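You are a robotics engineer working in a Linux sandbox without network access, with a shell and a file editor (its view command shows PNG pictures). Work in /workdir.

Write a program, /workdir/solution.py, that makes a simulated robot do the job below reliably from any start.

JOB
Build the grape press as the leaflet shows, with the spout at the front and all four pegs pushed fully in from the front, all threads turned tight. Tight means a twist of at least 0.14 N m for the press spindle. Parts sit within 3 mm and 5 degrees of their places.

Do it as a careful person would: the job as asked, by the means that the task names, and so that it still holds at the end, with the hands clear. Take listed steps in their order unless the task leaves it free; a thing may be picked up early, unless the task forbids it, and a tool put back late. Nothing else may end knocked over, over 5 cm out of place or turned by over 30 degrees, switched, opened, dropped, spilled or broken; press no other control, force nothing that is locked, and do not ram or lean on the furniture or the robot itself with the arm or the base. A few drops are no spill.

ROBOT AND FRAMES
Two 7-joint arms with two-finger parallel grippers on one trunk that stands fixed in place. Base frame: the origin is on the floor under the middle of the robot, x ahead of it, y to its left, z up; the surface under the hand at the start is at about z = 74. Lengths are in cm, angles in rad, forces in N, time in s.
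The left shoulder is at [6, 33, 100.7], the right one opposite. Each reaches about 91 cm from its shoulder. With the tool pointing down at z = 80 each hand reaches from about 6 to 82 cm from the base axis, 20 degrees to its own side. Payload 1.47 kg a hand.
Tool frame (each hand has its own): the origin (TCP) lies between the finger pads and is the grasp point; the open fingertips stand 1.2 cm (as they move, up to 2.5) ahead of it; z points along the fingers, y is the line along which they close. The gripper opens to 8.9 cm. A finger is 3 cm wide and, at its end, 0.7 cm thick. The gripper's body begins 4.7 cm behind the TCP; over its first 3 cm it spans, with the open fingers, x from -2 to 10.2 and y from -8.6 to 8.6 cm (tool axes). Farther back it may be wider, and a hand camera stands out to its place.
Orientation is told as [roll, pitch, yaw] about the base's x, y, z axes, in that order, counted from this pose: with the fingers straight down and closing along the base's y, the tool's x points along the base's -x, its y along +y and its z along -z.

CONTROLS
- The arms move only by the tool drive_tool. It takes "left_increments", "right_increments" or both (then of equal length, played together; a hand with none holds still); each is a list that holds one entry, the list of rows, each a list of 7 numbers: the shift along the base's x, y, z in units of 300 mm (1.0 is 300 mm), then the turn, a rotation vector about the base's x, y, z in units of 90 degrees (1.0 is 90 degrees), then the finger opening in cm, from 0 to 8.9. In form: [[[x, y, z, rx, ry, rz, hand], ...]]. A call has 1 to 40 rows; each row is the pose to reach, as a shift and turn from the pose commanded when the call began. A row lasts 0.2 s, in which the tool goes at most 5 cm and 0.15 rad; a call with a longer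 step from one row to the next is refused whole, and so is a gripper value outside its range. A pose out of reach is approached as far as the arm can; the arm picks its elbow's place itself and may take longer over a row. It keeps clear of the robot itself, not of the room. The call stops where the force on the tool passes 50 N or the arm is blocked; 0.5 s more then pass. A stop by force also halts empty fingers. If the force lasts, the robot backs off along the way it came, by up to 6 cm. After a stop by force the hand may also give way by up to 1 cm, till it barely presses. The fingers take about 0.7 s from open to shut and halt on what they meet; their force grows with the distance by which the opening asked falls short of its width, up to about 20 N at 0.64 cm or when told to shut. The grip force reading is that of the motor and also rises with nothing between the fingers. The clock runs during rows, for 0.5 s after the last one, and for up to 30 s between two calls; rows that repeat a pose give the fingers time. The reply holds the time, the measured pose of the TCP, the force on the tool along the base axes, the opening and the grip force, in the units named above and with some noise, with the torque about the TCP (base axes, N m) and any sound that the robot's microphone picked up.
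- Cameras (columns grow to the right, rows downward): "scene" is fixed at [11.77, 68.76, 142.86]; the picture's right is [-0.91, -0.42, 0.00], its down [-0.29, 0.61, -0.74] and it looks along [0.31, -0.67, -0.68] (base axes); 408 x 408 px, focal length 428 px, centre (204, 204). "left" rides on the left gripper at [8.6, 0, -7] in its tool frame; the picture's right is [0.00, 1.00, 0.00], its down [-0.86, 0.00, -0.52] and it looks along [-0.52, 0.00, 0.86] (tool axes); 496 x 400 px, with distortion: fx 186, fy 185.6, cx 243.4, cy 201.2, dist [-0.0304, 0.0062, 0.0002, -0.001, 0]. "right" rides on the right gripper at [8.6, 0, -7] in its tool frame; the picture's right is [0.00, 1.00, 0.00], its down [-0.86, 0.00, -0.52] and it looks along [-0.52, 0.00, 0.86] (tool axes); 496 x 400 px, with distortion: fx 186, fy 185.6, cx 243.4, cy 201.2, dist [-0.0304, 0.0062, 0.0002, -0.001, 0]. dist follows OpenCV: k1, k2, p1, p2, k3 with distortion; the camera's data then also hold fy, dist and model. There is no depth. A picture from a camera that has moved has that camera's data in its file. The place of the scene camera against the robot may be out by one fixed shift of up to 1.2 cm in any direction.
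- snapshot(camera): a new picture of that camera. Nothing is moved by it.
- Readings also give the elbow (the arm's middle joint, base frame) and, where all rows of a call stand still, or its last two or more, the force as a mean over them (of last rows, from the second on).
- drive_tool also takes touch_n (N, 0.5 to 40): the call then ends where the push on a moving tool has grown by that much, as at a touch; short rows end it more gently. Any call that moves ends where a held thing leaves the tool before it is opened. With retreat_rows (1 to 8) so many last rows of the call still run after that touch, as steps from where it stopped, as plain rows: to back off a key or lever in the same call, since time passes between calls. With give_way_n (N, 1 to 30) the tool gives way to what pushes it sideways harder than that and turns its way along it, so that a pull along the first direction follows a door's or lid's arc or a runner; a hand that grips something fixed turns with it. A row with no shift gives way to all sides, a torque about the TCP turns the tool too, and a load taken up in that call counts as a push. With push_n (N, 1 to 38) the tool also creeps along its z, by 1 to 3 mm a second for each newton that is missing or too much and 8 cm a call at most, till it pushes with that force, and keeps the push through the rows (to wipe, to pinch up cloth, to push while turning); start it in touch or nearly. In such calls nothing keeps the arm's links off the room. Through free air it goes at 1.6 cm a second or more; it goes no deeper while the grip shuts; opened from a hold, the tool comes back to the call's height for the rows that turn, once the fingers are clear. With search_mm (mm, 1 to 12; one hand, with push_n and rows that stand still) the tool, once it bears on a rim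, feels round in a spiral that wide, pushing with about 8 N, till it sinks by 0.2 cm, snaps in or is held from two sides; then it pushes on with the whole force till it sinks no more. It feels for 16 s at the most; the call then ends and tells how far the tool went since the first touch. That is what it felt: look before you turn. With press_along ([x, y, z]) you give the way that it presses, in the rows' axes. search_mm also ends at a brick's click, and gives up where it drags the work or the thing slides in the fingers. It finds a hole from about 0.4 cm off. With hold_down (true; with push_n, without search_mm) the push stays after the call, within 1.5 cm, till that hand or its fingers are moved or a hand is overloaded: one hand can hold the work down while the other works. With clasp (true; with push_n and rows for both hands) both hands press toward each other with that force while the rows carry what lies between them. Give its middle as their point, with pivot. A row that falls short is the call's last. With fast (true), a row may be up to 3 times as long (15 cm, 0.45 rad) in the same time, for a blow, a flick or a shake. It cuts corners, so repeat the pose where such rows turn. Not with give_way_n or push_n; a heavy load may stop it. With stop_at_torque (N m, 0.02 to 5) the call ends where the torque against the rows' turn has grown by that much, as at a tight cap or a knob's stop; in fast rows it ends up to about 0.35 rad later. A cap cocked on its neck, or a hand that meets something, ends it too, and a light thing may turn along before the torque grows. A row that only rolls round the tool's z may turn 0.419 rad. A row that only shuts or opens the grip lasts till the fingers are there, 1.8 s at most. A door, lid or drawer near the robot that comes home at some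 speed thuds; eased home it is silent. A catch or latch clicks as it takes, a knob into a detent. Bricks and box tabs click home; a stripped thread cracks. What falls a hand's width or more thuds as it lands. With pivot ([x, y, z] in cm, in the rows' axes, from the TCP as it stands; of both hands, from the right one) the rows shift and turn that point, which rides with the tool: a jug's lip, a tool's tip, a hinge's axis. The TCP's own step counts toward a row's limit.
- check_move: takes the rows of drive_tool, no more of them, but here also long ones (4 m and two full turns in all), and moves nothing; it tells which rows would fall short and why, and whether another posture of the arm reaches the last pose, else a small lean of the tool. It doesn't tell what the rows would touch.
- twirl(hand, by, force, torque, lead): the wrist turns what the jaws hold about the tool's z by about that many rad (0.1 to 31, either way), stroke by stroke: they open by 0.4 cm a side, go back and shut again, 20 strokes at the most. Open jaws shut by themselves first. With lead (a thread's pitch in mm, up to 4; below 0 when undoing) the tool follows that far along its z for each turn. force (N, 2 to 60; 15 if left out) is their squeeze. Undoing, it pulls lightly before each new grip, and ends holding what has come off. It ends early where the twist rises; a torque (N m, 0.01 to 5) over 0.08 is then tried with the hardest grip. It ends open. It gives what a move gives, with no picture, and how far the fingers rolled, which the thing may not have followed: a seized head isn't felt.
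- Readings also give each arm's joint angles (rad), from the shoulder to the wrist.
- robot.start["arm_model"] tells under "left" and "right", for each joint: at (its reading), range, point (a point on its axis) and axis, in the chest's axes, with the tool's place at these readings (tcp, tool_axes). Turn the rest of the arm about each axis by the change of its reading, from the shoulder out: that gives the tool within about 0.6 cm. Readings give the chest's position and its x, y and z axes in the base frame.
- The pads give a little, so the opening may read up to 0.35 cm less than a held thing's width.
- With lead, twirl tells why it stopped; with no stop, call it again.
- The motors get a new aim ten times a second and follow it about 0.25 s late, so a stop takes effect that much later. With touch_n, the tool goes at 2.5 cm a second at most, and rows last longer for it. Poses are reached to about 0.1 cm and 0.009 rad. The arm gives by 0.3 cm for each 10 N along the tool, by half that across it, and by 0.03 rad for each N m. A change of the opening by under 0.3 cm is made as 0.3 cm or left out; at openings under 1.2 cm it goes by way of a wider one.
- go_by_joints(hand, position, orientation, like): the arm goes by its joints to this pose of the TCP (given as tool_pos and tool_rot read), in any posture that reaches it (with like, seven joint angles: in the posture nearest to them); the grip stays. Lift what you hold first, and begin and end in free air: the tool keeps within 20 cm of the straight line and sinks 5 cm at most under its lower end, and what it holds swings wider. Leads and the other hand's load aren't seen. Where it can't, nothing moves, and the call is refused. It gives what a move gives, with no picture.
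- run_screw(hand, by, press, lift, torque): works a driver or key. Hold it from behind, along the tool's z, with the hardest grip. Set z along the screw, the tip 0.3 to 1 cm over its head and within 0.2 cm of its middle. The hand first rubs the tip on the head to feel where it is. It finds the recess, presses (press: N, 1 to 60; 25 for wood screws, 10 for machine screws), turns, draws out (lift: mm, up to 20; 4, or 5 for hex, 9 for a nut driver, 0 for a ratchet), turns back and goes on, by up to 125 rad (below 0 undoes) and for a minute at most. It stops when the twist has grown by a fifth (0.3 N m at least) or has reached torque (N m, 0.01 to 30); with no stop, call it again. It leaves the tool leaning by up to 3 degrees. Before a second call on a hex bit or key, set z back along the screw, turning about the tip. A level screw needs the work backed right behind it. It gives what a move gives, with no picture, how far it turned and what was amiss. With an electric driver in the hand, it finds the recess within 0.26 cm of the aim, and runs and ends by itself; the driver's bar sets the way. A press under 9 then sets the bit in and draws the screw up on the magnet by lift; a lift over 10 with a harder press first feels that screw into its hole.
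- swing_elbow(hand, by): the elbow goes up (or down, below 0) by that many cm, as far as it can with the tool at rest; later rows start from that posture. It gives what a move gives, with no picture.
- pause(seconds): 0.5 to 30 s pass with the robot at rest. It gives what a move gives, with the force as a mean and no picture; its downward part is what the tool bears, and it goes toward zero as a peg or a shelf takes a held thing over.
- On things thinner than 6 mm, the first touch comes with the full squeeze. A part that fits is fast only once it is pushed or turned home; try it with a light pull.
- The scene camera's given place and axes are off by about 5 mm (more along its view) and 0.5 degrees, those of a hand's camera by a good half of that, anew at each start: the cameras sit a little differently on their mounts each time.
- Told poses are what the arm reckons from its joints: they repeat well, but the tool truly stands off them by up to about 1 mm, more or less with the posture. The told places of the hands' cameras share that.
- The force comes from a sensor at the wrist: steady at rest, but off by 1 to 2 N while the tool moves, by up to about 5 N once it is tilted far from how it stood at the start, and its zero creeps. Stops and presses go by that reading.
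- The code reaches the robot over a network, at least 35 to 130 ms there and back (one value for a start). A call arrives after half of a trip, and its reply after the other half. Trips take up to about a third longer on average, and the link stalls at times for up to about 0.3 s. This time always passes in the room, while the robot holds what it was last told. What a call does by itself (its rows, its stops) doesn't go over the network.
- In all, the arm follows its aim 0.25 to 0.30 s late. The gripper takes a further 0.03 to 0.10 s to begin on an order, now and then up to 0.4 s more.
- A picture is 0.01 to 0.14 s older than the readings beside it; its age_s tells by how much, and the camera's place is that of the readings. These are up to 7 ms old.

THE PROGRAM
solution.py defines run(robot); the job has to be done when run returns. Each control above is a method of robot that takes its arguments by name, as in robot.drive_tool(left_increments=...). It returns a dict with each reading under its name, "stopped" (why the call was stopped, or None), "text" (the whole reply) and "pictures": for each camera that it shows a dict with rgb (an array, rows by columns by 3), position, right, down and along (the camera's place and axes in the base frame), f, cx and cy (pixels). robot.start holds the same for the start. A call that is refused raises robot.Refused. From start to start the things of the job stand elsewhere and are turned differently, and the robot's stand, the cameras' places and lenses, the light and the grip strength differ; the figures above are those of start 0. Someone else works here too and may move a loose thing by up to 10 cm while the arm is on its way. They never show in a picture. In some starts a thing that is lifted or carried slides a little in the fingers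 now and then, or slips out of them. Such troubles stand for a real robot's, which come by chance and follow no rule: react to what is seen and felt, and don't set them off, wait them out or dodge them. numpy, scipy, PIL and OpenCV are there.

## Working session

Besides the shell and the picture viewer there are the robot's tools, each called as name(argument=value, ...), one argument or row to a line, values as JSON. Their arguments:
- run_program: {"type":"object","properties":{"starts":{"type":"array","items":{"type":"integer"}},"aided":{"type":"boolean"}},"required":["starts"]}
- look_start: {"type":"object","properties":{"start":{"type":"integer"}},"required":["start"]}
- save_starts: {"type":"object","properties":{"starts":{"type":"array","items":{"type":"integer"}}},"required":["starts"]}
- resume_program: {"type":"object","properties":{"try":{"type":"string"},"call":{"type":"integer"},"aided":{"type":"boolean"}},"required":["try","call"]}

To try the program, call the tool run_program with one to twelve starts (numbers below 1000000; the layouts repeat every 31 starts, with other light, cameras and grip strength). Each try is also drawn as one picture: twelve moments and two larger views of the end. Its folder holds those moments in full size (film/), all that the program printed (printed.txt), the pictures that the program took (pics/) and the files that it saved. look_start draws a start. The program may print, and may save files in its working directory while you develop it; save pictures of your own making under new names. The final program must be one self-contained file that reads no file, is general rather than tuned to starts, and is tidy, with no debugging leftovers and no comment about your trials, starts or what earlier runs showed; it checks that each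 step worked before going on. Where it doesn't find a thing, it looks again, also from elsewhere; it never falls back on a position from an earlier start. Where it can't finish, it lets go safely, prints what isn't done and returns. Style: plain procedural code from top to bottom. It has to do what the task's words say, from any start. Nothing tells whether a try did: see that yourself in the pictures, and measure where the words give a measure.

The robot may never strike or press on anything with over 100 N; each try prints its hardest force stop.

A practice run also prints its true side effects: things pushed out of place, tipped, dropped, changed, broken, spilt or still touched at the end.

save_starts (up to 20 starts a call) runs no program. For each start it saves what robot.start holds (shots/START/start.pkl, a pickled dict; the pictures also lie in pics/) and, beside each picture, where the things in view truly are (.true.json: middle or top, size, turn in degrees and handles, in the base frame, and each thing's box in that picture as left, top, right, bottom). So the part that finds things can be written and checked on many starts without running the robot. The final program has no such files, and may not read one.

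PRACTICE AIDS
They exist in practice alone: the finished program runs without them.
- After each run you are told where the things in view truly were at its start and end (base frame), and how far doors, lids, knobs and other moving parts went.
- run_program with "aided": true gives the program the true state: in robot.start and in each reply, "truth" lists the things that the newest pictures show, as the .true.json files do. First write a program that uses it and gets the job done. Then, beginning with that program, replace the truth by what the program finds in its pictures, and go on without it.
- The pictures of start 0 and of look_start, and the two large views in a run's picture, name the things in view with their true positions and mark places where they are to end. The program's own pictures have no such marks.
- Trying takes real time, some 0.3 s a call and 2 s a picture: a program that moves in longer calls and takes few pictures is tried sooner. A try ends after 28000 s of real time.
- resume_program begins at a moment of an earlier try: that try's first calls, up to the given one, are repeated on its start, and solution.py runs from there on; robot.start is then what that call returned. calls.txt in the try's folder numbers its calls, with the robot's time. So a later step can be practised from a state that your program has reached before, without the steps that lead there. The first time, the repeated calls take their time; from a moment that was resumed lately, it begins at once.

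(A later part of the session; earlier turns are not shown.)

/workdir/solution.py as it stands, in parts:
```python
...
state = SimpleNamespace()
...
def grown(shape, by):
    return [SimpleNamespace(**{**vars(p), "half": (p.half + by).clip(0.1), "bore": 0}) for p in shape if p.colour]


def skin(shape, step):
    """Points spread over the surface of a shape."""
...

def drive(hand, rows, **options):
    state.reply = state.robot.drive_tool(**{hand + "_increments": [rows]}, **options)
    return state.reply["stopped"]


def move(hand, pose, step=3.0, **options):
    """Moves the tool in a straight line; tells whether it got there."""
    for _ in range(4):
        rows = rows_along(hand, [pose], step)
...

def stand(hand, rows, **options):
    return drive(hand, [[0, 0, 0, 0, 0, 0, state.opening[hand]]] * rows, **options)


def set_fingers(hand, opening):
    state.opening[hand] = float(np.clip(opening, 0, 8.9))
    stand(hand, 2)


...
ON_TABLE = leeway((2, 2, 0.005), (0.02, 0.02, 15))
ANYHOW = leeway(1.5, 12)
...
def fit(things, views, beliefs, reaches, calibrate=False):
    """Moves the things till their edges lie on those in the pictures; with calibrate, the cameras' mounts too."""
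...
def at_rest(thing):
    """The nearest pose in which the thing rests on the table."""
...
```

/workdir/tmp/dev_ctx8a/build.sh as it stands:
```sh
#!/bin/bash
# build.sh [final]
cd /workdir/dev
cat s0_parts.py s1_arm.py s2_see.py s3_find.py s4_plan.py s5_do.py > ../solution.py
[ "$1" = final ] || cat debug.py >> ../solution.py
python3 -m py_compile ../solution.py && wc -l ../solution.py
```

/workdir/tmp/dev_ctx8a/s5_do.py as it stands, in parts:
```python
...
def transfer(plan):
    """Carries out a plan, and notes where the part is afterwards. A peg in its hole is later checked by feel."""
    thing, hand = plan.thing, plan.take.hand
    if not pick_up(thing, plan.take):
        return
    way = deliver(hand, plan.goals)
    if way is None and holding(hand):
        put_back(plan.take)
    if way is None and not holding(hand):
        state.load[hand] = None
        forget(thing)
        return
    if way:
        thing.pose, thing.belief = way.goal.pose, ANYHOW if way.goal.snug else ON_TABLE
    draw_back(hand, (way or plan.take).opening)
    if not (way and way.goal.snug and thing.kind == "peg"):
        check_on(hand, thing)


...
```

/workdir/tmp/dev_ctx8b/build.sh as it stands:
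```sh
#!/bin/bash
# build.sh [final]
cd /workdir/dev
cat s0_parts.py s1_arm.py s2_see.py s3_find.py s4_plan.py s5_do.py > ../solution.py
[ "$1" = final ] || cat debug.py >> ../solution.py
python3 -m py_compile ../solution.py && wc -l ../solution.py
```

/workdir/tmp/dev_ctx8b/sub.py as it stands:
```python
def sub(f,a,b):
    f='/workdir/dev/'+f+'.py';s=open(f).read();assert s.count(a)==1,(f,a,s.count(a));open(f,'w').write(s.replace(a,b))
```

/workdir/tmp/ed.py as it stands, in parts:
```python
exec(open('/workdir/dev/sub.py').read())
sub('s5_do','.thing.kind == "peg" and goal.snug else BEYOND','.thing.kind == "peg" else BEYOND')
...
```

```bash
cd /workdir/dev; cat s5_do.py; cat debug.py
```

```text
# ---------------------------------------------------------------- checking by eye

SURVEY = ((50, 60, 90, 30), (28, 44, 270, 15), (50, 45, 270, 15), (62, 30, 270, 30), (50, 30, 300, 30),
          (38, 30, 180, 30), (38, 15, 180, 30), (50, 15, 180, 30), (62, 15, 60, 30), (28, 12, 90, 15))
NEAR_REACHES, FAR_REACHES = (5, 4, 3, 2.5), (14, 10, 8, 6, 4, 3, 2.5, 2.5)


def survey():
    """Looks over the whole table with both hand cameras, each time from other places, and takes stock."""
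    views, varied = [], np.sin(2.2 * state.surveys)
    for hand in HANDS:
        make_way_for(hand)
        set_fingers(hand, 0)
        for x, y, yaw, tilt in SURVEY:
            pose = pointing_down((x + 3 * varied, SIDE[hand] * (y - 4 * varied), 106), SIDE[hand] * yaw + 25 * varied, tilt)
            if go_to(hand, pose) or go_to(hand, shift(8 * Z) @ pose):
                views.append(snapshot(hand))
    take_stock(views)
    for base in loose("base"):
        base.pose, base.fitted = base.pose @ turn(Z, 180 * (base.pose[0, 0] < 0)), True
    state.surveys, state.stale = state.surveys + 1, False


def refit(thing, views, narrow, wide):
    """Fits the thing to the pictures, by the wide belief only where that does clearly better; gives its likeness."""
    starts, results = [(thing.pose, narrow, NEAR_REACHES, 1.25), (thing.pose, wide, FAR_REACHES, 1)], []
    starts += [(thing.pose @ turn(Z, yaw), wide, NEAR_REACHES, 1.1) for yaw in (-20, 20) if thing.kind == "pan"]
    for thing.pose, belief, reaches, bonus in starts:
        fit([thing], views, [belief], reaches)
        results.append((likeness(thing, views), bonus, thing.pose))
    merit, _, thing.pose = max(results, key=lambda result: result[0] * result[1])
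    return merit


def vanished(thing, view):
    """Whether the picture shows bare table where the thing is thought to be."""
    points = apply(thing.pose, skin(grown(thing.shape, -0.2), 0.6) * 1.0)
    points = points[(pixel_index(view, points) > 0) & (norm(points - view.place, axis=1) < 50)]
    for other in obstacles(thing):
        points = points[~hidden(other, camera(view)[1], points)]
    return len(points) > 25 and colours(view)["table"][pixel_index(view, points)].mean() > 0.6


def look(hand):
    """A new picture, in which it is also checked that nothing has been moved away."""
    view = snapshot(hand)
    for thing in state.things:
        if not thing.fitted and not any(load and load.thing is thing for load in state.load.values()) and vanished(thing, view):
            forget(thing)
    return view


def check_on(hand, thing):
    """Looks from two sides at a part that the hand has just left, to see where it has come to rest."""
    views = [look(hand)]
    set_fingers(hand, 0)
    if any(travel(hand, posture) for posture in viewpoints(hand, thing, views[0].place)[:4]):
        views.append(look(hand))
    thing.merit = refit(thing, views, thing.belief + leeway(0.2, 1.5), thing.belief)
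    if thing.merit < PLAUSIBLE:
        forget(thing)


# ---------------------------------------------------------------- taking and placing

BEYOND = 0.7  # how far past its place a part is moved, so that it is felt to meet its seat
PECKS = ((0, 0), (0.25, 0), (-0.25, 0), (0, 0.25), (0, -0.25), (0.5, 0), (-0.5, 0))


def holding(hand):
    width = state.load[hand].width
    return abs(state.reply[hand + "_grip_width"] - width) < min(0.45, width / 2)


def come_to(way, opening):
    """Brings a hand, opened so far, to the first pose of a way."""
    if not make_way_for(way.hand):
        return False
    set_fingers(way.hand, opening)
    return travel(way.hand, way.joints[0], way.chain[0])


def draw_back(hand, opening):
    set_fingers(hand, opening)
    state.load[hand] = None
    move(hand, tool(hand) @ shift(-STANDOFF * Z), 1.5)


def pick_up(thing, take):
    """Looks at the part from close by, grips it and lifts it; tells whether the hand holds it."""
    hand = take.hand
    if not come_to(take, take.opening):
        state.shunned.append(take.chain[1])
        return False
    confirmed = any(lost.kind == thing.kind and near(thing.kind, lost.pose, thing.pose, 0.8, 5) for lost in state.lost)
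    least = PLAUSIBLE if confirmed else max(PLAUSIBLE, 0.6 * thing.merit)
    merit = refit(thing, [look(hand)], thing.belief + leeway(0.25, 1.5), ON_TABLE)
    pose = thing.pose @ take.twin @ take.grip.pose
    elsewhere = np.abs((pose - take.chain[1]) * (8, 8, 8, 1)).max() > 0.6
    if merit < (max(least, 0.45) if elsewhere else least):
        forget(thing)
    if state.stale or elsewhere:
        return False
    if move(hand, pose @ shift(-4.5 * Z)) and move(hand, pose, 0.5, touch_n=6):
        set_fingers(hand, 0)
        state.load[hand] = SimpleNamespace(thing=thing, pose=inv(take.grip.pose), width=take.grip.width)
        if holding(hand):
            move(hand, take.chain[2] @ inv(take.chain[1]) @ pose, 1.0)
            return True
    draw_back(hand, take.opening)
    state.shunned.append(pose)
    forget(thing)
    return False


def feel_in(hand, goal, pose):
    """Moves the tool gently to the pose and a little beyond; gives how far short of it the part met something."""
    beyond = 0 if state.load[hand].thing.kind == "peg" else BEYOND
    for force in (4, 12):
        free = move(hand, shift(beyond * goal.way) @ pose, 0.2, touch_n=force)
        short = (pose[:3, 3] - tool(hand)[:3, 3]) @ goal.way
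        if short < 0.3 or goal.snug and short > goal.depth - 0.7 or not holding(hand):
            break
    return -np.inf if free and beyond else short


def held_sideways(hand):
    """Whether the part in the hand is felt to stick in something."""
    start = tool(hand)
    free = move(hand, start @ shift(np.copysign(1.6, -start[2, 1]) * Y), 0.1, touch_n=3)
    move(hand, start)
    return not free


def insert(hand, goal, pose):
    """Puts the part in its seat; where it meets a rim, it tries next to it. Tells whether it may be let go of."""
    across = np.cross(goal.way, tool(hand)[:3, 1])
    across /= norm(across)
    for a, b in PECKS:
        end = shift(a * across + b * np.cross(goal.way, across)) @ pose
        before = shift(-(goal.depth + 0.6) * goal.way) @ end
        move(hand, before, 0.7, touch_n=5)
        short = feel_in(hand, goal, end)
        if goal.snug and state.load[hand].thing.kind == "peg" and short < 0.3 and not held_sideways(hand):
            short = -np.inf
        if not holding(hand) or not goal.snug or -1 < short < max(0.35, goal.depth - 2):
            return True
        move(hand, before, 1.0)
        if short < -1:
            break
    return False


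def deliver(hand, goals):
    """Carries the part in the hand to one of the goals and puts it in; gives the way by which that was done."""
    load = state.load[hand]
    grip = SimpleNamespace(pose=inv(load.pose), openings=(load.width + GAP, load.width + TIGHT_GAP), cost=0)
    ways = ways_to_place(load.thing.kind, [SimpleNamespace(hand=hand, grip=grip)], goals, obstacles(load.thing))
    way = next((way for way in sorted(ways, key=effort)[:6] if holding(hand) and travel(hand, way.joints[0], way.chain[0])), None)
    if way is None or not holding(hand):
        return None
    if insert(hand, way.goal, way.chain[1]):
        return way
    move(hand, way.chain[0], 1.0)
    state.shunned.append(way.chain[1])
    return None


def put_back(take):
    """Puts the part in the hand down where it was taken or, failing that, right below."""
    hand = take.hand
    pose = take.chain[1] if travel(hand, take.joints[2], take.chain[2]) else shift((TABLE - tool(hand)[2, 3]) * Z) @ tool(hand)
    if holding(hand):
        feel_in(hand, goal_at(pose), pose)
    state.shunned.append(pose)


def transfer(plan):
    """Carries out a plan, and notes where the part is afterwards. A peg in its hole is later checked by feel."""
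    thing, hand = plan.thing, plan.take.hand
    if not pick_up(thing, plan.take):
        return
    way = deliver(hand, plan.goals)
    for poses in resting_places(thing):
        if way is None and holding(hand):
            way = deliver(hand, [goal_at(shift(BEYOND * Z) @ pose) for pose in poses])
    if way is None and holding(hand):
        put_back(plan.take)
    if way is None and not holding(hand):
        state.load[hand] = None
        forget(thing)
        return
    if way:
        thing.pose = way.goal.pose
        thing.pose, thing.belief = (thing.pose, ANYHOW) if way.goal.snug else (at_rest(thing), ON_TABLE)
    draw_back(hand, (way or plan.take).opening)
    if not (way and way.goal.snug and thing.kind == "peg"):
        check_on(hand, thing)


# ---------------------------------------------------------------- pegs and spindle

FRAME_GIVE = 0.7  # how far the top of the frame rocks back in its joints under a firm push
TIGHT = 0.22  # N m, well over what is asked
SPINDLE_DOWN = 17.5  # the height of the spindle's tip over the table when it bears on the block


def come_to_push(peg, home):
    """Brings shut fingers in front of the peg; gives the way in which they are to push it."""
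    return next((push for push in ways_to_push(peg, home, PEG_OUT + 2)[:6] if come_to(push, 0)), None)


def push_to(push, way, beyond, force):
    """Pushes toward so far beyond the peg's home, with that force at most; gives how far beyond it the fingers came."""
    pushing = -np.dot(state.reply[push.hand + "_wrist_force"], way)
    move(push.hand, shift(beyond * way) @ push.home, 0.15, touch_n=float(np.clip(force - pushing, 3, 40)))
    return (tool(push.hand)[:3, 3] - push.home[:3, 3]) @ way


def push_home(peg, goal):
    """Pushes a peg that sticks in its hole fully in; tells whether it is felt to stand fast there."""
    home, give = goal.pose @ shift(PEG_OUT * Z), FRAME_GIVE if fitted("beam") else 0.1
    for _ in range(3):
        push = come_to_push(peg, home)
        if push is None:
            break
        move(push.hand, shift(-(PEG_OUT + 0.8) * goal.way) @ push.home, 0.5, touch_n=6)
        depths = []
        for force in (30, 36, 38, 38):
            depths.append(push_to(push, goal.way, give + 1.6, force) - give)
            if len(depths) > 1 and depths[-1] - depths[-2] < 0.08:
                break
        move(push.hand, push.chain[0], 1.0)
        peg.pose = shift(min(max(depths), 0) * goal.way) @ home
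        if -0.28 < max(depths) < 0.5:
            for beam in fitted("beam"):
                check_on(push.hand, beam)
            return True
        state.shunned.append(push.chain[1])
    return False


def reseat(peg):
    """Eases a peg that may have crept out back home, without rocking the frame; tells whether it is there."""
    push, way = come_to_push(peg, peg.pose), peg.pose[:3, 2]
    if push is None:
        return False
    move(push.hand, shift(-1.2 * way) @ push.home, 0.5, touch_n=6)
    aim = depth = 0.2
    for _ in range(4):
        aim += 0.2 - depth
        depth = push_to(push, way, min(aim, 1.5), 30)
        if depth > 0.1:
            break
    move(push.hand, push.chain[0], 1.0)
    return depth > -0.15


def twist(hand):
    return state.reply[hand + "_torque"][2]


def clockwise(hand, angle, step):
    """Rows that turn the tool clockwise, seen from above."""
    count = int(np.clip(np.ceil(abs(angle) / step), 1, 40))
    return [[0, 0, 0, 0, 0, -angle * k / count / (np.pi / 2), state.opening[hand]] for k in range(1, count + 1)]


def wrist_play(hand):
    """How far the wrist, pointing down, can still roll against and with the clock."""
    arm, joints = state.arms[hand], measured_joints(hand)
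    play = np.array([joints[6] - arm.low[6], arm.high[6] - joints[6]]) - 0.2
    return play if forward(hand, joints[None])[1][0, 6, 2] < 0 else play[::-1]


def stroke(hand, idle):
    """Turns the gripped spindle by half a turn, and slowly on where it meets resistance; tells whether it took the full twist."""
    if not drive(hand, clockwise(hand, min(np.pi, wrist_play(hand)[1]), 0.2), push_n=4, stop_at_torque=0.08):
        return False
    for _ in range(3):
        borne, play = twist(hand) - idle, wrist_play(hand)[1]
        if borne >= TIGHT or play < 0.1:
            break
        stopped = drive(hand, clockwise(hand, min(0.8, play), 0.02), stop_at_torque=max(0.03, TIGHT - borne))
        if stopped:
            return "torque" in stopped
    return twist(hand) - idle >= TIGHT


def tighten():
    """Screws the spindle down by its hub; tells whether it ended down and tight."""
    spindle, nut = fitted("spindle")[0], fitted("beam")[0].pose[:2, 3]
    takes = sorted(ways_to_take(spindle, obstacles(spindle), HUB_GRIPS), key=effort)
    hand = next((take.hand for take in takes if come_to(take, take.opening)), None)
    for _ in range(16 if hand else 0):
        refit(spindle, [look(hand)], leeway((0.1, 0.1, 0.15), (1, 1, 3)), leeway((0.2, 0.2, 0.6), (2, 2, 20)))
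        above = shift((*nut, spindle.pose[2, 3] + STANDOFF)) @ turn(Z, np.degrees(np.arctan2(*spindle.pose[1::-1, 0])))
        above = above @ HUB_GRIPS[0].pose
        back = wrist_play(hand)[0]
        drive(hand, clockwise(hand, (back + turn_between(above, tool(hand))[2]) % np.pi - back, 0.4))
        above = min((above, above @ turn(Z, 180)), key=lambda pose: norm(turn_between(pose, tool(hand))))
        tight = False
        if move(hand, shift(-3.5 * Z) @ above) and move(hand, shift(-STANDOFF * Z) @ above, 0.5, touch_n=6):
            idle = twist(hand)
            set_fingers(hand, 0)
            start = tool(hand)
            if abs(state.reply[hand + "_grip_width"] - HUB_GRIPS[0].width) < 0.45:
                tight = stroke(hand, idle)
                spindle.pose = tool(hand) @ inv(start) @ spindle.pose
        draw_back(hand, HUB_GRIPS[0].openings[0])
        if tight and spindle.pose[2, 3] < TABLE + SPINDLE_DOWN + 0.4:
            return True
    return False


# ---------------------------------------------------------------- the job

def begin(robot):
    """Reads the robot's state and takes both arms to the sides."""
    state.robot, state.reply = robot, robot.start
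    state.arms = {hand: read_arm(hand) for hand in HANDS}
    state.opening = {hand: 0.0 for hand in HANDS}
    state.load = {hand: None for hand in HANDS}
    state.cameras = {hand: camera_on(hand, robot.start["pictures"][hand]) for hand in HANDS}
    state.mounts = {hand: np.zeros(6) for hand in HANDS}
    state.things, state.lost, state.clutter, state.shunned = [], [], [UNSEEN], []
    state.surveys, state.stale, state.doubtful = 0, True, True
    for hand in HANDS:
        pose = tool(hand)
        move(hand, shift((0, SIDE[hand] * max(0, 34 - SIDE[hand] * pose[1, 3]), 108 - pose[2, 3])) @ pose)
    for hand in HANDS:
        park(hand)
    state.parked, state.rest = arms_now(), {hand: measured_joints(hand) for hand in HANDS}


def steps_left():
    steps = list(STEPS)
    for thing in state.things:
        if thing.fitted and thing.kind in PARTS:
            steps.remove(thing.kind)
    return steps


def add_part(steps):
    """Does the first of these steps; tells whether the part is in its place."""
    kind = steps[0]
    for attempt in range(14):
        goals = places(kind) if fitted("base") else []
        part, goal = next((pair for pair in product(loose(kind), goals) if sits_at(*pair)), (None, None))
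        if part and (kind not in STACKED or off_centre(part) < 0.19 + 0.02 * attempt):
            part.fitted = kind != "peg" or push_home(part, goal)
            if part.fitted:
                return True
            forget(part)
        elif state.stale or not loose(kind) or not goals:
            survey()
            state.stale = state.doubtful and state.surveys < 3
            if fitted("base") and not state.stale:
                for plan in filter(None, map(plan_aside, boxed_in(steps))):
                    transfer(plan)
        else:
            plan = plan_step(loose(kind), goals)
            state.stale = plan is None
            if plan:
                transfer(plan)
    return False


def reseat_upper_pegs():
    """Work on the spindle shakes the frame, and with it these pegs; tells whether both are home again."""
    return all([reseat(peg) for peg in fitted("peg") if peg.pose[2, 3] > TABLE + 10])


def run(robot):
    begin(robot)
    for _ in range(2 * len(STEPS)):
        if not steps_left() or not add_part(steps_left()):
            break
    if steps_left():
        print("Not done: fitting", ", ".join(steps_left()), "and tightening the spindle.")
    else:
        reseat_upper_pegs()
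        if not tighten():
            print("Not done: the spindle isn't tight.")
        elif not reseat_upper_pegs():
            print("Not done: an upper peg isn't fully in.")
        else:
            print(f"The press is built, and its spindle took a twist of {TIGHT} N m.")
    for hand in HANDS:
        park(hand)


# ---- DEBUG
import time as _time, pickle as _pickle, functools as _ft
np.set_printoptions(precision=2, suppress=True, linewidth=170)
_N={'must pan':'pan','grape basket':'basket','pressing plate':'plate','thrust block':'block','press beam':'beam','press post':'post','walnut peg':'peg','press spindle':'spindle'}
_D=SimpleNamespace(truth=None,n=0,calls=0,log=open('log.txt','w'),last=None,t0=_time.time())
def _log(*a):
    print('%4.0f c%d'%(state.reply['t'],_D.calls),*a,file=_D.log,flush=True)
def _err(th):
    ts=[t for t in _D.truth or [] if _N.get(t['name'])==th.kind]
    if not ts: return ''
    t=min(ts,key=lambda t:norm(middle(th)-t['centre']));return 'err%s t%s'%(middle(th)-t['centre'],t.get('tilt'))
class _R:
    def __init__(s,r): s.r=r;s.start=r.start;s.Refused=r.Refused
    def __getattr__(s,n):
        def f(**k):
            _D.calls+=1
            if _D.calls>1500 or _time.time()-_D.t0>4500: raise RuntimeError('budget')
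            try: o=getattr(s.r,n)(**k)
            except s.r.Refused as e: _log('REFUSED',n,str(e)[:200]);raise
            if n=='snapshot': _D.truth=(o.get('truth') or [])+((_D.truth or []) if getattr(_D,'sn',0)==_D.calls-1 else []);_D.sn=_D.calls;_D.last=o['pictures']
            else:
                x=[l for l in o['text'].split('\n') if any(w in l.lower() for w in('sound','short','heard','thud','click','felt','left the','sank','crack'))]
                if o['stopped'] and 'as was asked' not in o['stopped'] or x: _log('   ~',n,{a:b for a,b in k.items() if 'incr' not in a and a not in('position','orientation','like')},str(o['stopped'])[:90],[l[:170] for l in x],'F',[o[h+'_wrist_force'] for h in HANDS if h in str(list(k)[0])+str(k.get('hand'))])
            return o
        return f
def _wrap(name,before=None,after=None):
    f=globals()[name]
    def g(*a,**k):
        c=before(*a) if before else None;t=_time.time();r=f(*a,**k)
        if after: after(r,c,_time.time()-t,*a)
        return r
    globals()[name]=g
def _td(p): return 'tilt%.0f dir%.0f cam%s'%(np.degrees(np.arccos(np.clip(-p[2,2],-1,1))),np.degrees(np.arctan2(p[1,2],p[0,2])),p[:3,0].round(1))
def _dump(tag,**k):
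    _D.n+=1;_pickle.dump(dict(tag=tag,things=[(t.kind,t.pose,t.fitted,t.belief) for t in state.things],clutter=[(t.kind,t.pose) for t in state.clutter],mounts=state.mounts,cameras=state.cameras,tints=state.tints,table=state.table,truth=_D.truth,reply={a:b for a,b in state.reply.items() if a!='pictures'},**k),open('d%03d_%s.pkl'%(_D.n,tag),'wb'))
def _snap(r,c,dt,hand): r.raw=(hand,_D.last[hand],{a:b for a,b in state.reply.items() if a!='pictures'},_D.truth)
_wrap('snapshot',after=_snap)
def _refit(r,c,dt,th,views,a,b):
    _dump('fit_'+th.kind,views=[v.raw for v in views],start=c,end=th.pose,kind=th.kind,beliefs=(a,b))
    cc=CENTRE[th.kind]
    _log('   fit#%d'%_D.n,th.kind,'m%.2f'%r,'moved',(apply(th.pose,cc)-apply(c,cc))[0],np.degrees(turn_between(c,th.pose)).round(1),_err(th))
_wrap('refit',lambda th,*a:th.pose,_refit)
def _stock(r,c,dt,views):
    _dump('stock',views=[v.raw for v in views]);_log('STOCK#%d'%_D.n,len(views),'%.0fs'%dt,'missing',missing(),' '.join('%s%s%.2f'%(t.kind,middle(t).round(0)[:2],t.merit) for t in state.things if not t.fitted))
_wrap('take_stock',after=_stock)
_wrap('plan_step',after=lambda r,c,dt,parts,g:_log('PLAN',parts[0].kind,'%.0fs'%dt,r and (r.thing.kind,middle(r.thing).round(0),r.take.hand,round(r.cost,1),_td(r.take.chain[1]),_td(r.place.chain[1]),'' if r.place.goal.snug else 'ASIDE')) or (r is None and _dump('noplan')))
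_wrap('boxed_in',after=lambda r,c,dt,s:r and _log('BOXED',[t.kind for t in r]))
_wrap('pick_up',after=lambda r,c,dt,th,tk:_log('  pick',th.kind,r,'w',state.reply[tk.hand+'_grip_width']))
_wrap('insert',after=lambda r,c,dt,h,g,p:_log('  insert',r,'off',tool(h)[:3,3]-p[:3,3],'F',state.reply[h+'_wrist_force'],'w',state.reply[h+'_grip_width']))
_wrap('sits_at',after=lambda r,c,dt,th,g:norm(middle(th)-g.pose[:3,3])<6 and _log('  sits',r,np.round(offset(th.kind,th.pose,g.pose),2),round(off_centre(th),2)))
_wrap('move',after=lambda r,c,dt,h,*a:setattr(_D,'mv',[*getattr(_D,'mv',[0])[-1:],(tool(h)[:3,3],state.reply[h+'_wrist_force'])]))
_wrap('held_sideways',after=lambda r,c,dt,h:_log('   side',r,_D.mv[0][0]-_D.mv[1][0],_D.mv[0][1],_D.mv[1][1]))
_wrap('push_home',after=lambda r,c,dt,p,h:_log('  home',r,_D.push));_D.push=[]
_wrap('push_to',after=lambda r,c,dt,p,*a:_D.push.append((round(float(r),2),state.reply[p.hand+'_wrist_force'][0])))
_wrap('reseat',after=lambda r,c,dt,p:(_log('  reseat',r,_D.push),_D.push.clear()))
_wrap('stroke',after=lambda r,c,dt,h,i:_log('  stroke',r,'idle',i,state.reply[h+'_torque'],'z',tool(h)[2,3].round(2),'J7',measured_joints(h)[6]))
_wrap('ways_to_push',before=lambda *a:_D.push.append('|'))
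_wrap('push_home',after=lambda *a:_D.push.clear())
_wrap('forget',after=lambda r,c,dt,th:_log('  FORGET',th.kind,middle(th).round(0)))
_wrap('put_back',before=lambda t:_log('  PUT BACK'))
_wrap('feel_in',after=lambda r,c,dt,h,g,p:_log('   feel %.2f'%r,state.reply[h+'_wrist_force']))
_wrap('hop',after=lambda r,c,dt,h,q,*a:np.abs((measured_joints(h)-q)@np.array([[1,0,1,0,0,0,0],[0,1,0,0,0,0,0],[0,0,0,1,0,0,0],[0,0,0,0,0,1,0],[0,0,0,0,1,0,1]]).T).max()>.25 and _log('  HOP OFF',q,measured_joints(h)))
_wrap('travel',after=lambda r,c,dt,*a:r or _log('  TRAVEL FAILED',a[0],a[1]))
def _inhand(tag,hand):
    ld=state.load[hand]
    if not ld: return
    v=snapshot(hand);th=ld.thing;old=th.pose;th.pose=tool(hand)@ld.pose;ts=[t for t in v.raw[3] or [] if _N.get(t['name'])==th.kind]
    _dump(tag+'_'+th.kind,views=[v.raw],end=th.pose,kind=th.kind)
    if ts:
        t=min(ts,key=lambda t:norm(middle(th)-t['centre']))
        _log('   INHAND#%d'%_D.n,tag,(t['centre']-middle(th))@tool(hand)[:3,:3],'tilt %s/%.0f'%(t.get('tilt'),np.degrees(np.arccos(th.pose[2,2].clip(-1,1)))))
    th.pose=old
_wrap('insert',before=lambda h,g,p:_inhand('hover',h))
_wrap('deliver',before=lambda h,g:_inhand('lift',h))
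def _held(r,c,dt,h):
    if state.load[h] and not hasattr(state.load[h],'seen'): state.load[h].seen=1;_inhand('grip',h)
_wrap('holding',after=_held)
_run=run
def run(robot):
    t=_time.time()
    try: _run(_R(robot))
    finally: _log('END real %.0f'%(_time.time()-t))
```

```bash
cd /workdir/dev; cp -r /workdir/dev /workdir/tmp/dev_ctx9a; cat > /tmp/ed1.py <<'EOF'
exec(open('/workdir/dev/sub.py').read())
sub('s1_arm', '''def drive(hand, rows, **options):
    state.reply = state.robot.drive_tool(**{hand + "_increments": [rows]}, **options)
    return state.reply["stopped"]
''', '''def drive(hand, rows, **options):
    """Plays the rows; gives the reason why that was cut short, if it was."""
    try:
        state.reply = state.robot.drive_tool(**{hand + "_increments": [rows]}, **options)
    except state.robot.Refused:
        return "refused"
    return state.reply["stopped"]
''')
sub('s1_arm', '''def stand(hand, rows, **options):
    return drive(hand, [[0, 0, 0, 0, 0, 0, state.opening[hand]]] * rows, **options)


def set_fingers(hand, opening):
    state.opening[hand] = float(np.clip(opening, 0, 8.9))
    stand(hand, 2)
''', '''def set_fingers(hand, opening):
    state.opening[hand] = float(np.clip(opening, 0, 8.9))
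    drive(hand, [[0, 0, 0, 0, 0, 0, state.opening[hand]]] * 2)
''')
sub('s5_do', 'skin(grown(thing.shape, -0.2), 0.6) * 1.0)', 'skin(grown(thing.shape, -0.2), 0.6))')
sub('s5_do', '''    for thing.pose, belief, reaches, bonus in starts:
        fit(''', '''    for pose, belief, reaches, bonus in starts:
        thing.pose = pose
        fit(''')
sub('s5_do', '''        thing.pose = way.goal.pose
        thing.pose, thing.belief = (thing.pose, ANYHOW) if way.goal.snug else (at_rest(thing), ON_TABLE)
''', '''        thing.pose, thing.belief = way.goal.pose, ANYHOW
        if not way.goal.snug:
            thing.pose, thing.belief = at_rest(thing), ON_TABLE
''')
EOF
python3 /tmp/ed1.py; grep -n "stand(" s*.py debug.py; ./build.sh final
cat > /workdir/tmp/unused.py <<'EOF'
import ast,collections,sys
src=open('/workdir/solution.py').read();t=ast.parse(src)
loads=collections.Counter(n.id for n in ast.walk(t) if isinstance(n,ast.Name) and isinstance(n.ctx,ast.Load))
top=[]
for n in t.body:
    if isinstance(n,ast.FunctionDef): top.append(n.name)
    elif isinstance(n,ast.Assign): top+= [m.id for x in n.targets for m in ast.walk(x) if isinstance(m,ast.Name) and isinstance(m.ctx,ast.Store)]
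    elif isinstance(n,(ast.Import,ast.ImportFrom)): top+=[a.asname or a.name for a in n.names]
print('unused top',[n for n in top if not loads[n]]); print('dupes',[n for n,c in collections.Counter(top).items() if c>1])
for f in ast.walk(t):
    if isinstance(f,ast.FunctionDef):
        st={n.id for n in ast.walk(f) if isinstance(n,ast.Name) and isinstance(n.ctx,ast.Store)}|{a.arg for a in f.args.args}
        ld={n.id for n in ast.walk(f) if isinstance(n,ast.Name) and isinstance(n.ctx,ast.Load)}
        if st-ld-{'_'}: print(f.name,'unused',st-ld-{'_'})
        sh=st&set(top)
        if sh: print(f.name,'shadows',sh)
print('nodoc',[f.name for f in t.body if isinstance(f,ast.FunctionDef) and not ast.get_docstring(f) and f.end_lineno-f.lineno>4])
print('long',[(i+1,len(l)) for i,l in enumerate(src.split('\n')) if len(l)>124])
EOF
python3 /workdir/tmp/unused.py; grep -n "#" ../solution.py | grep -v -- "-----"
```

```text
1746 ../solution.py
unused top ['run']
dupes []
room shadows {'near'}
forward shadows {'places', 'twist'}
inverse shadows {'places'}
skeleton shadows {'places'}
route shadows {'places'}
leeway shadows {'travel'}
fit shadows {'offset', 'calibrate'}
likeness shadows {'offset'}
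near shadows {'travel'}
nodoc ['read_arm', 'silhouette', 'read_view', 'steps_left', 'run']
long [(91, 132), (110, 133), (791, 127), (953, 125), (957, 126), (962, 130), (1147, 127), (1200, 126), (1258, 129), (1299, 127), (1403, 128), (1514, 130), (1527, 127), (1633, 130)]
79:STACKED = PARTS[:4]  # these have play in their seats
118:# the ways in which each thing can lie on the table, and the turns that leave it looking the same
206:CLEARANCE = 1.5  # kept on the way from one place to another
207:UNSEEN = new_thing("unseen", shift(TABLE * Z))  # where things may stand that aren't known
488:# Colours relative to the table top, as (yellowness, redness, brightness): the mean and the spread of each shade.
548:    rgb = picture["rgb"][:int(picture["cy"] + 0.7 * picture["fy"])].astype(np.float32)  # the rest shows the hand
947:    if kind == "pan":  # one wall of the spout is easily taken for the other
949:    if kind == "leaflet":  # all the space that it hides looks like paper
1012:    if state.doubtful:  # one thing may have been taken for another
1043:GAP, TIGHT_GAP = 1.6, 0.9  # how much wider than a part the fingers open, where there is room and where there is little
1044:STANDOFF = 7.0  # how far back the hand halts to look at a part
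1047:HOVER = 2.5  # how far short of touching a part halts before it is put in
1048:PEG_OUT = 2.2  # how far a peg is left sticking out before it is pushed home
1164:    if thing.kind == "post":  # the fingers roll a post square as they shut
1421:BEYOND = 0.7  # how far past its place a part is moved, so that it is felt to meet its seat
1559:FRAME_GIVE = 0.7  # how far the top of the frame rocks back in its joints under a firm push
1560:TIGHT = 0.22  # N m, well over what is asked
1561:SPINDLE_DOWN = 17.5  # the height of the spindle's tip over the table when it bears on the block
```

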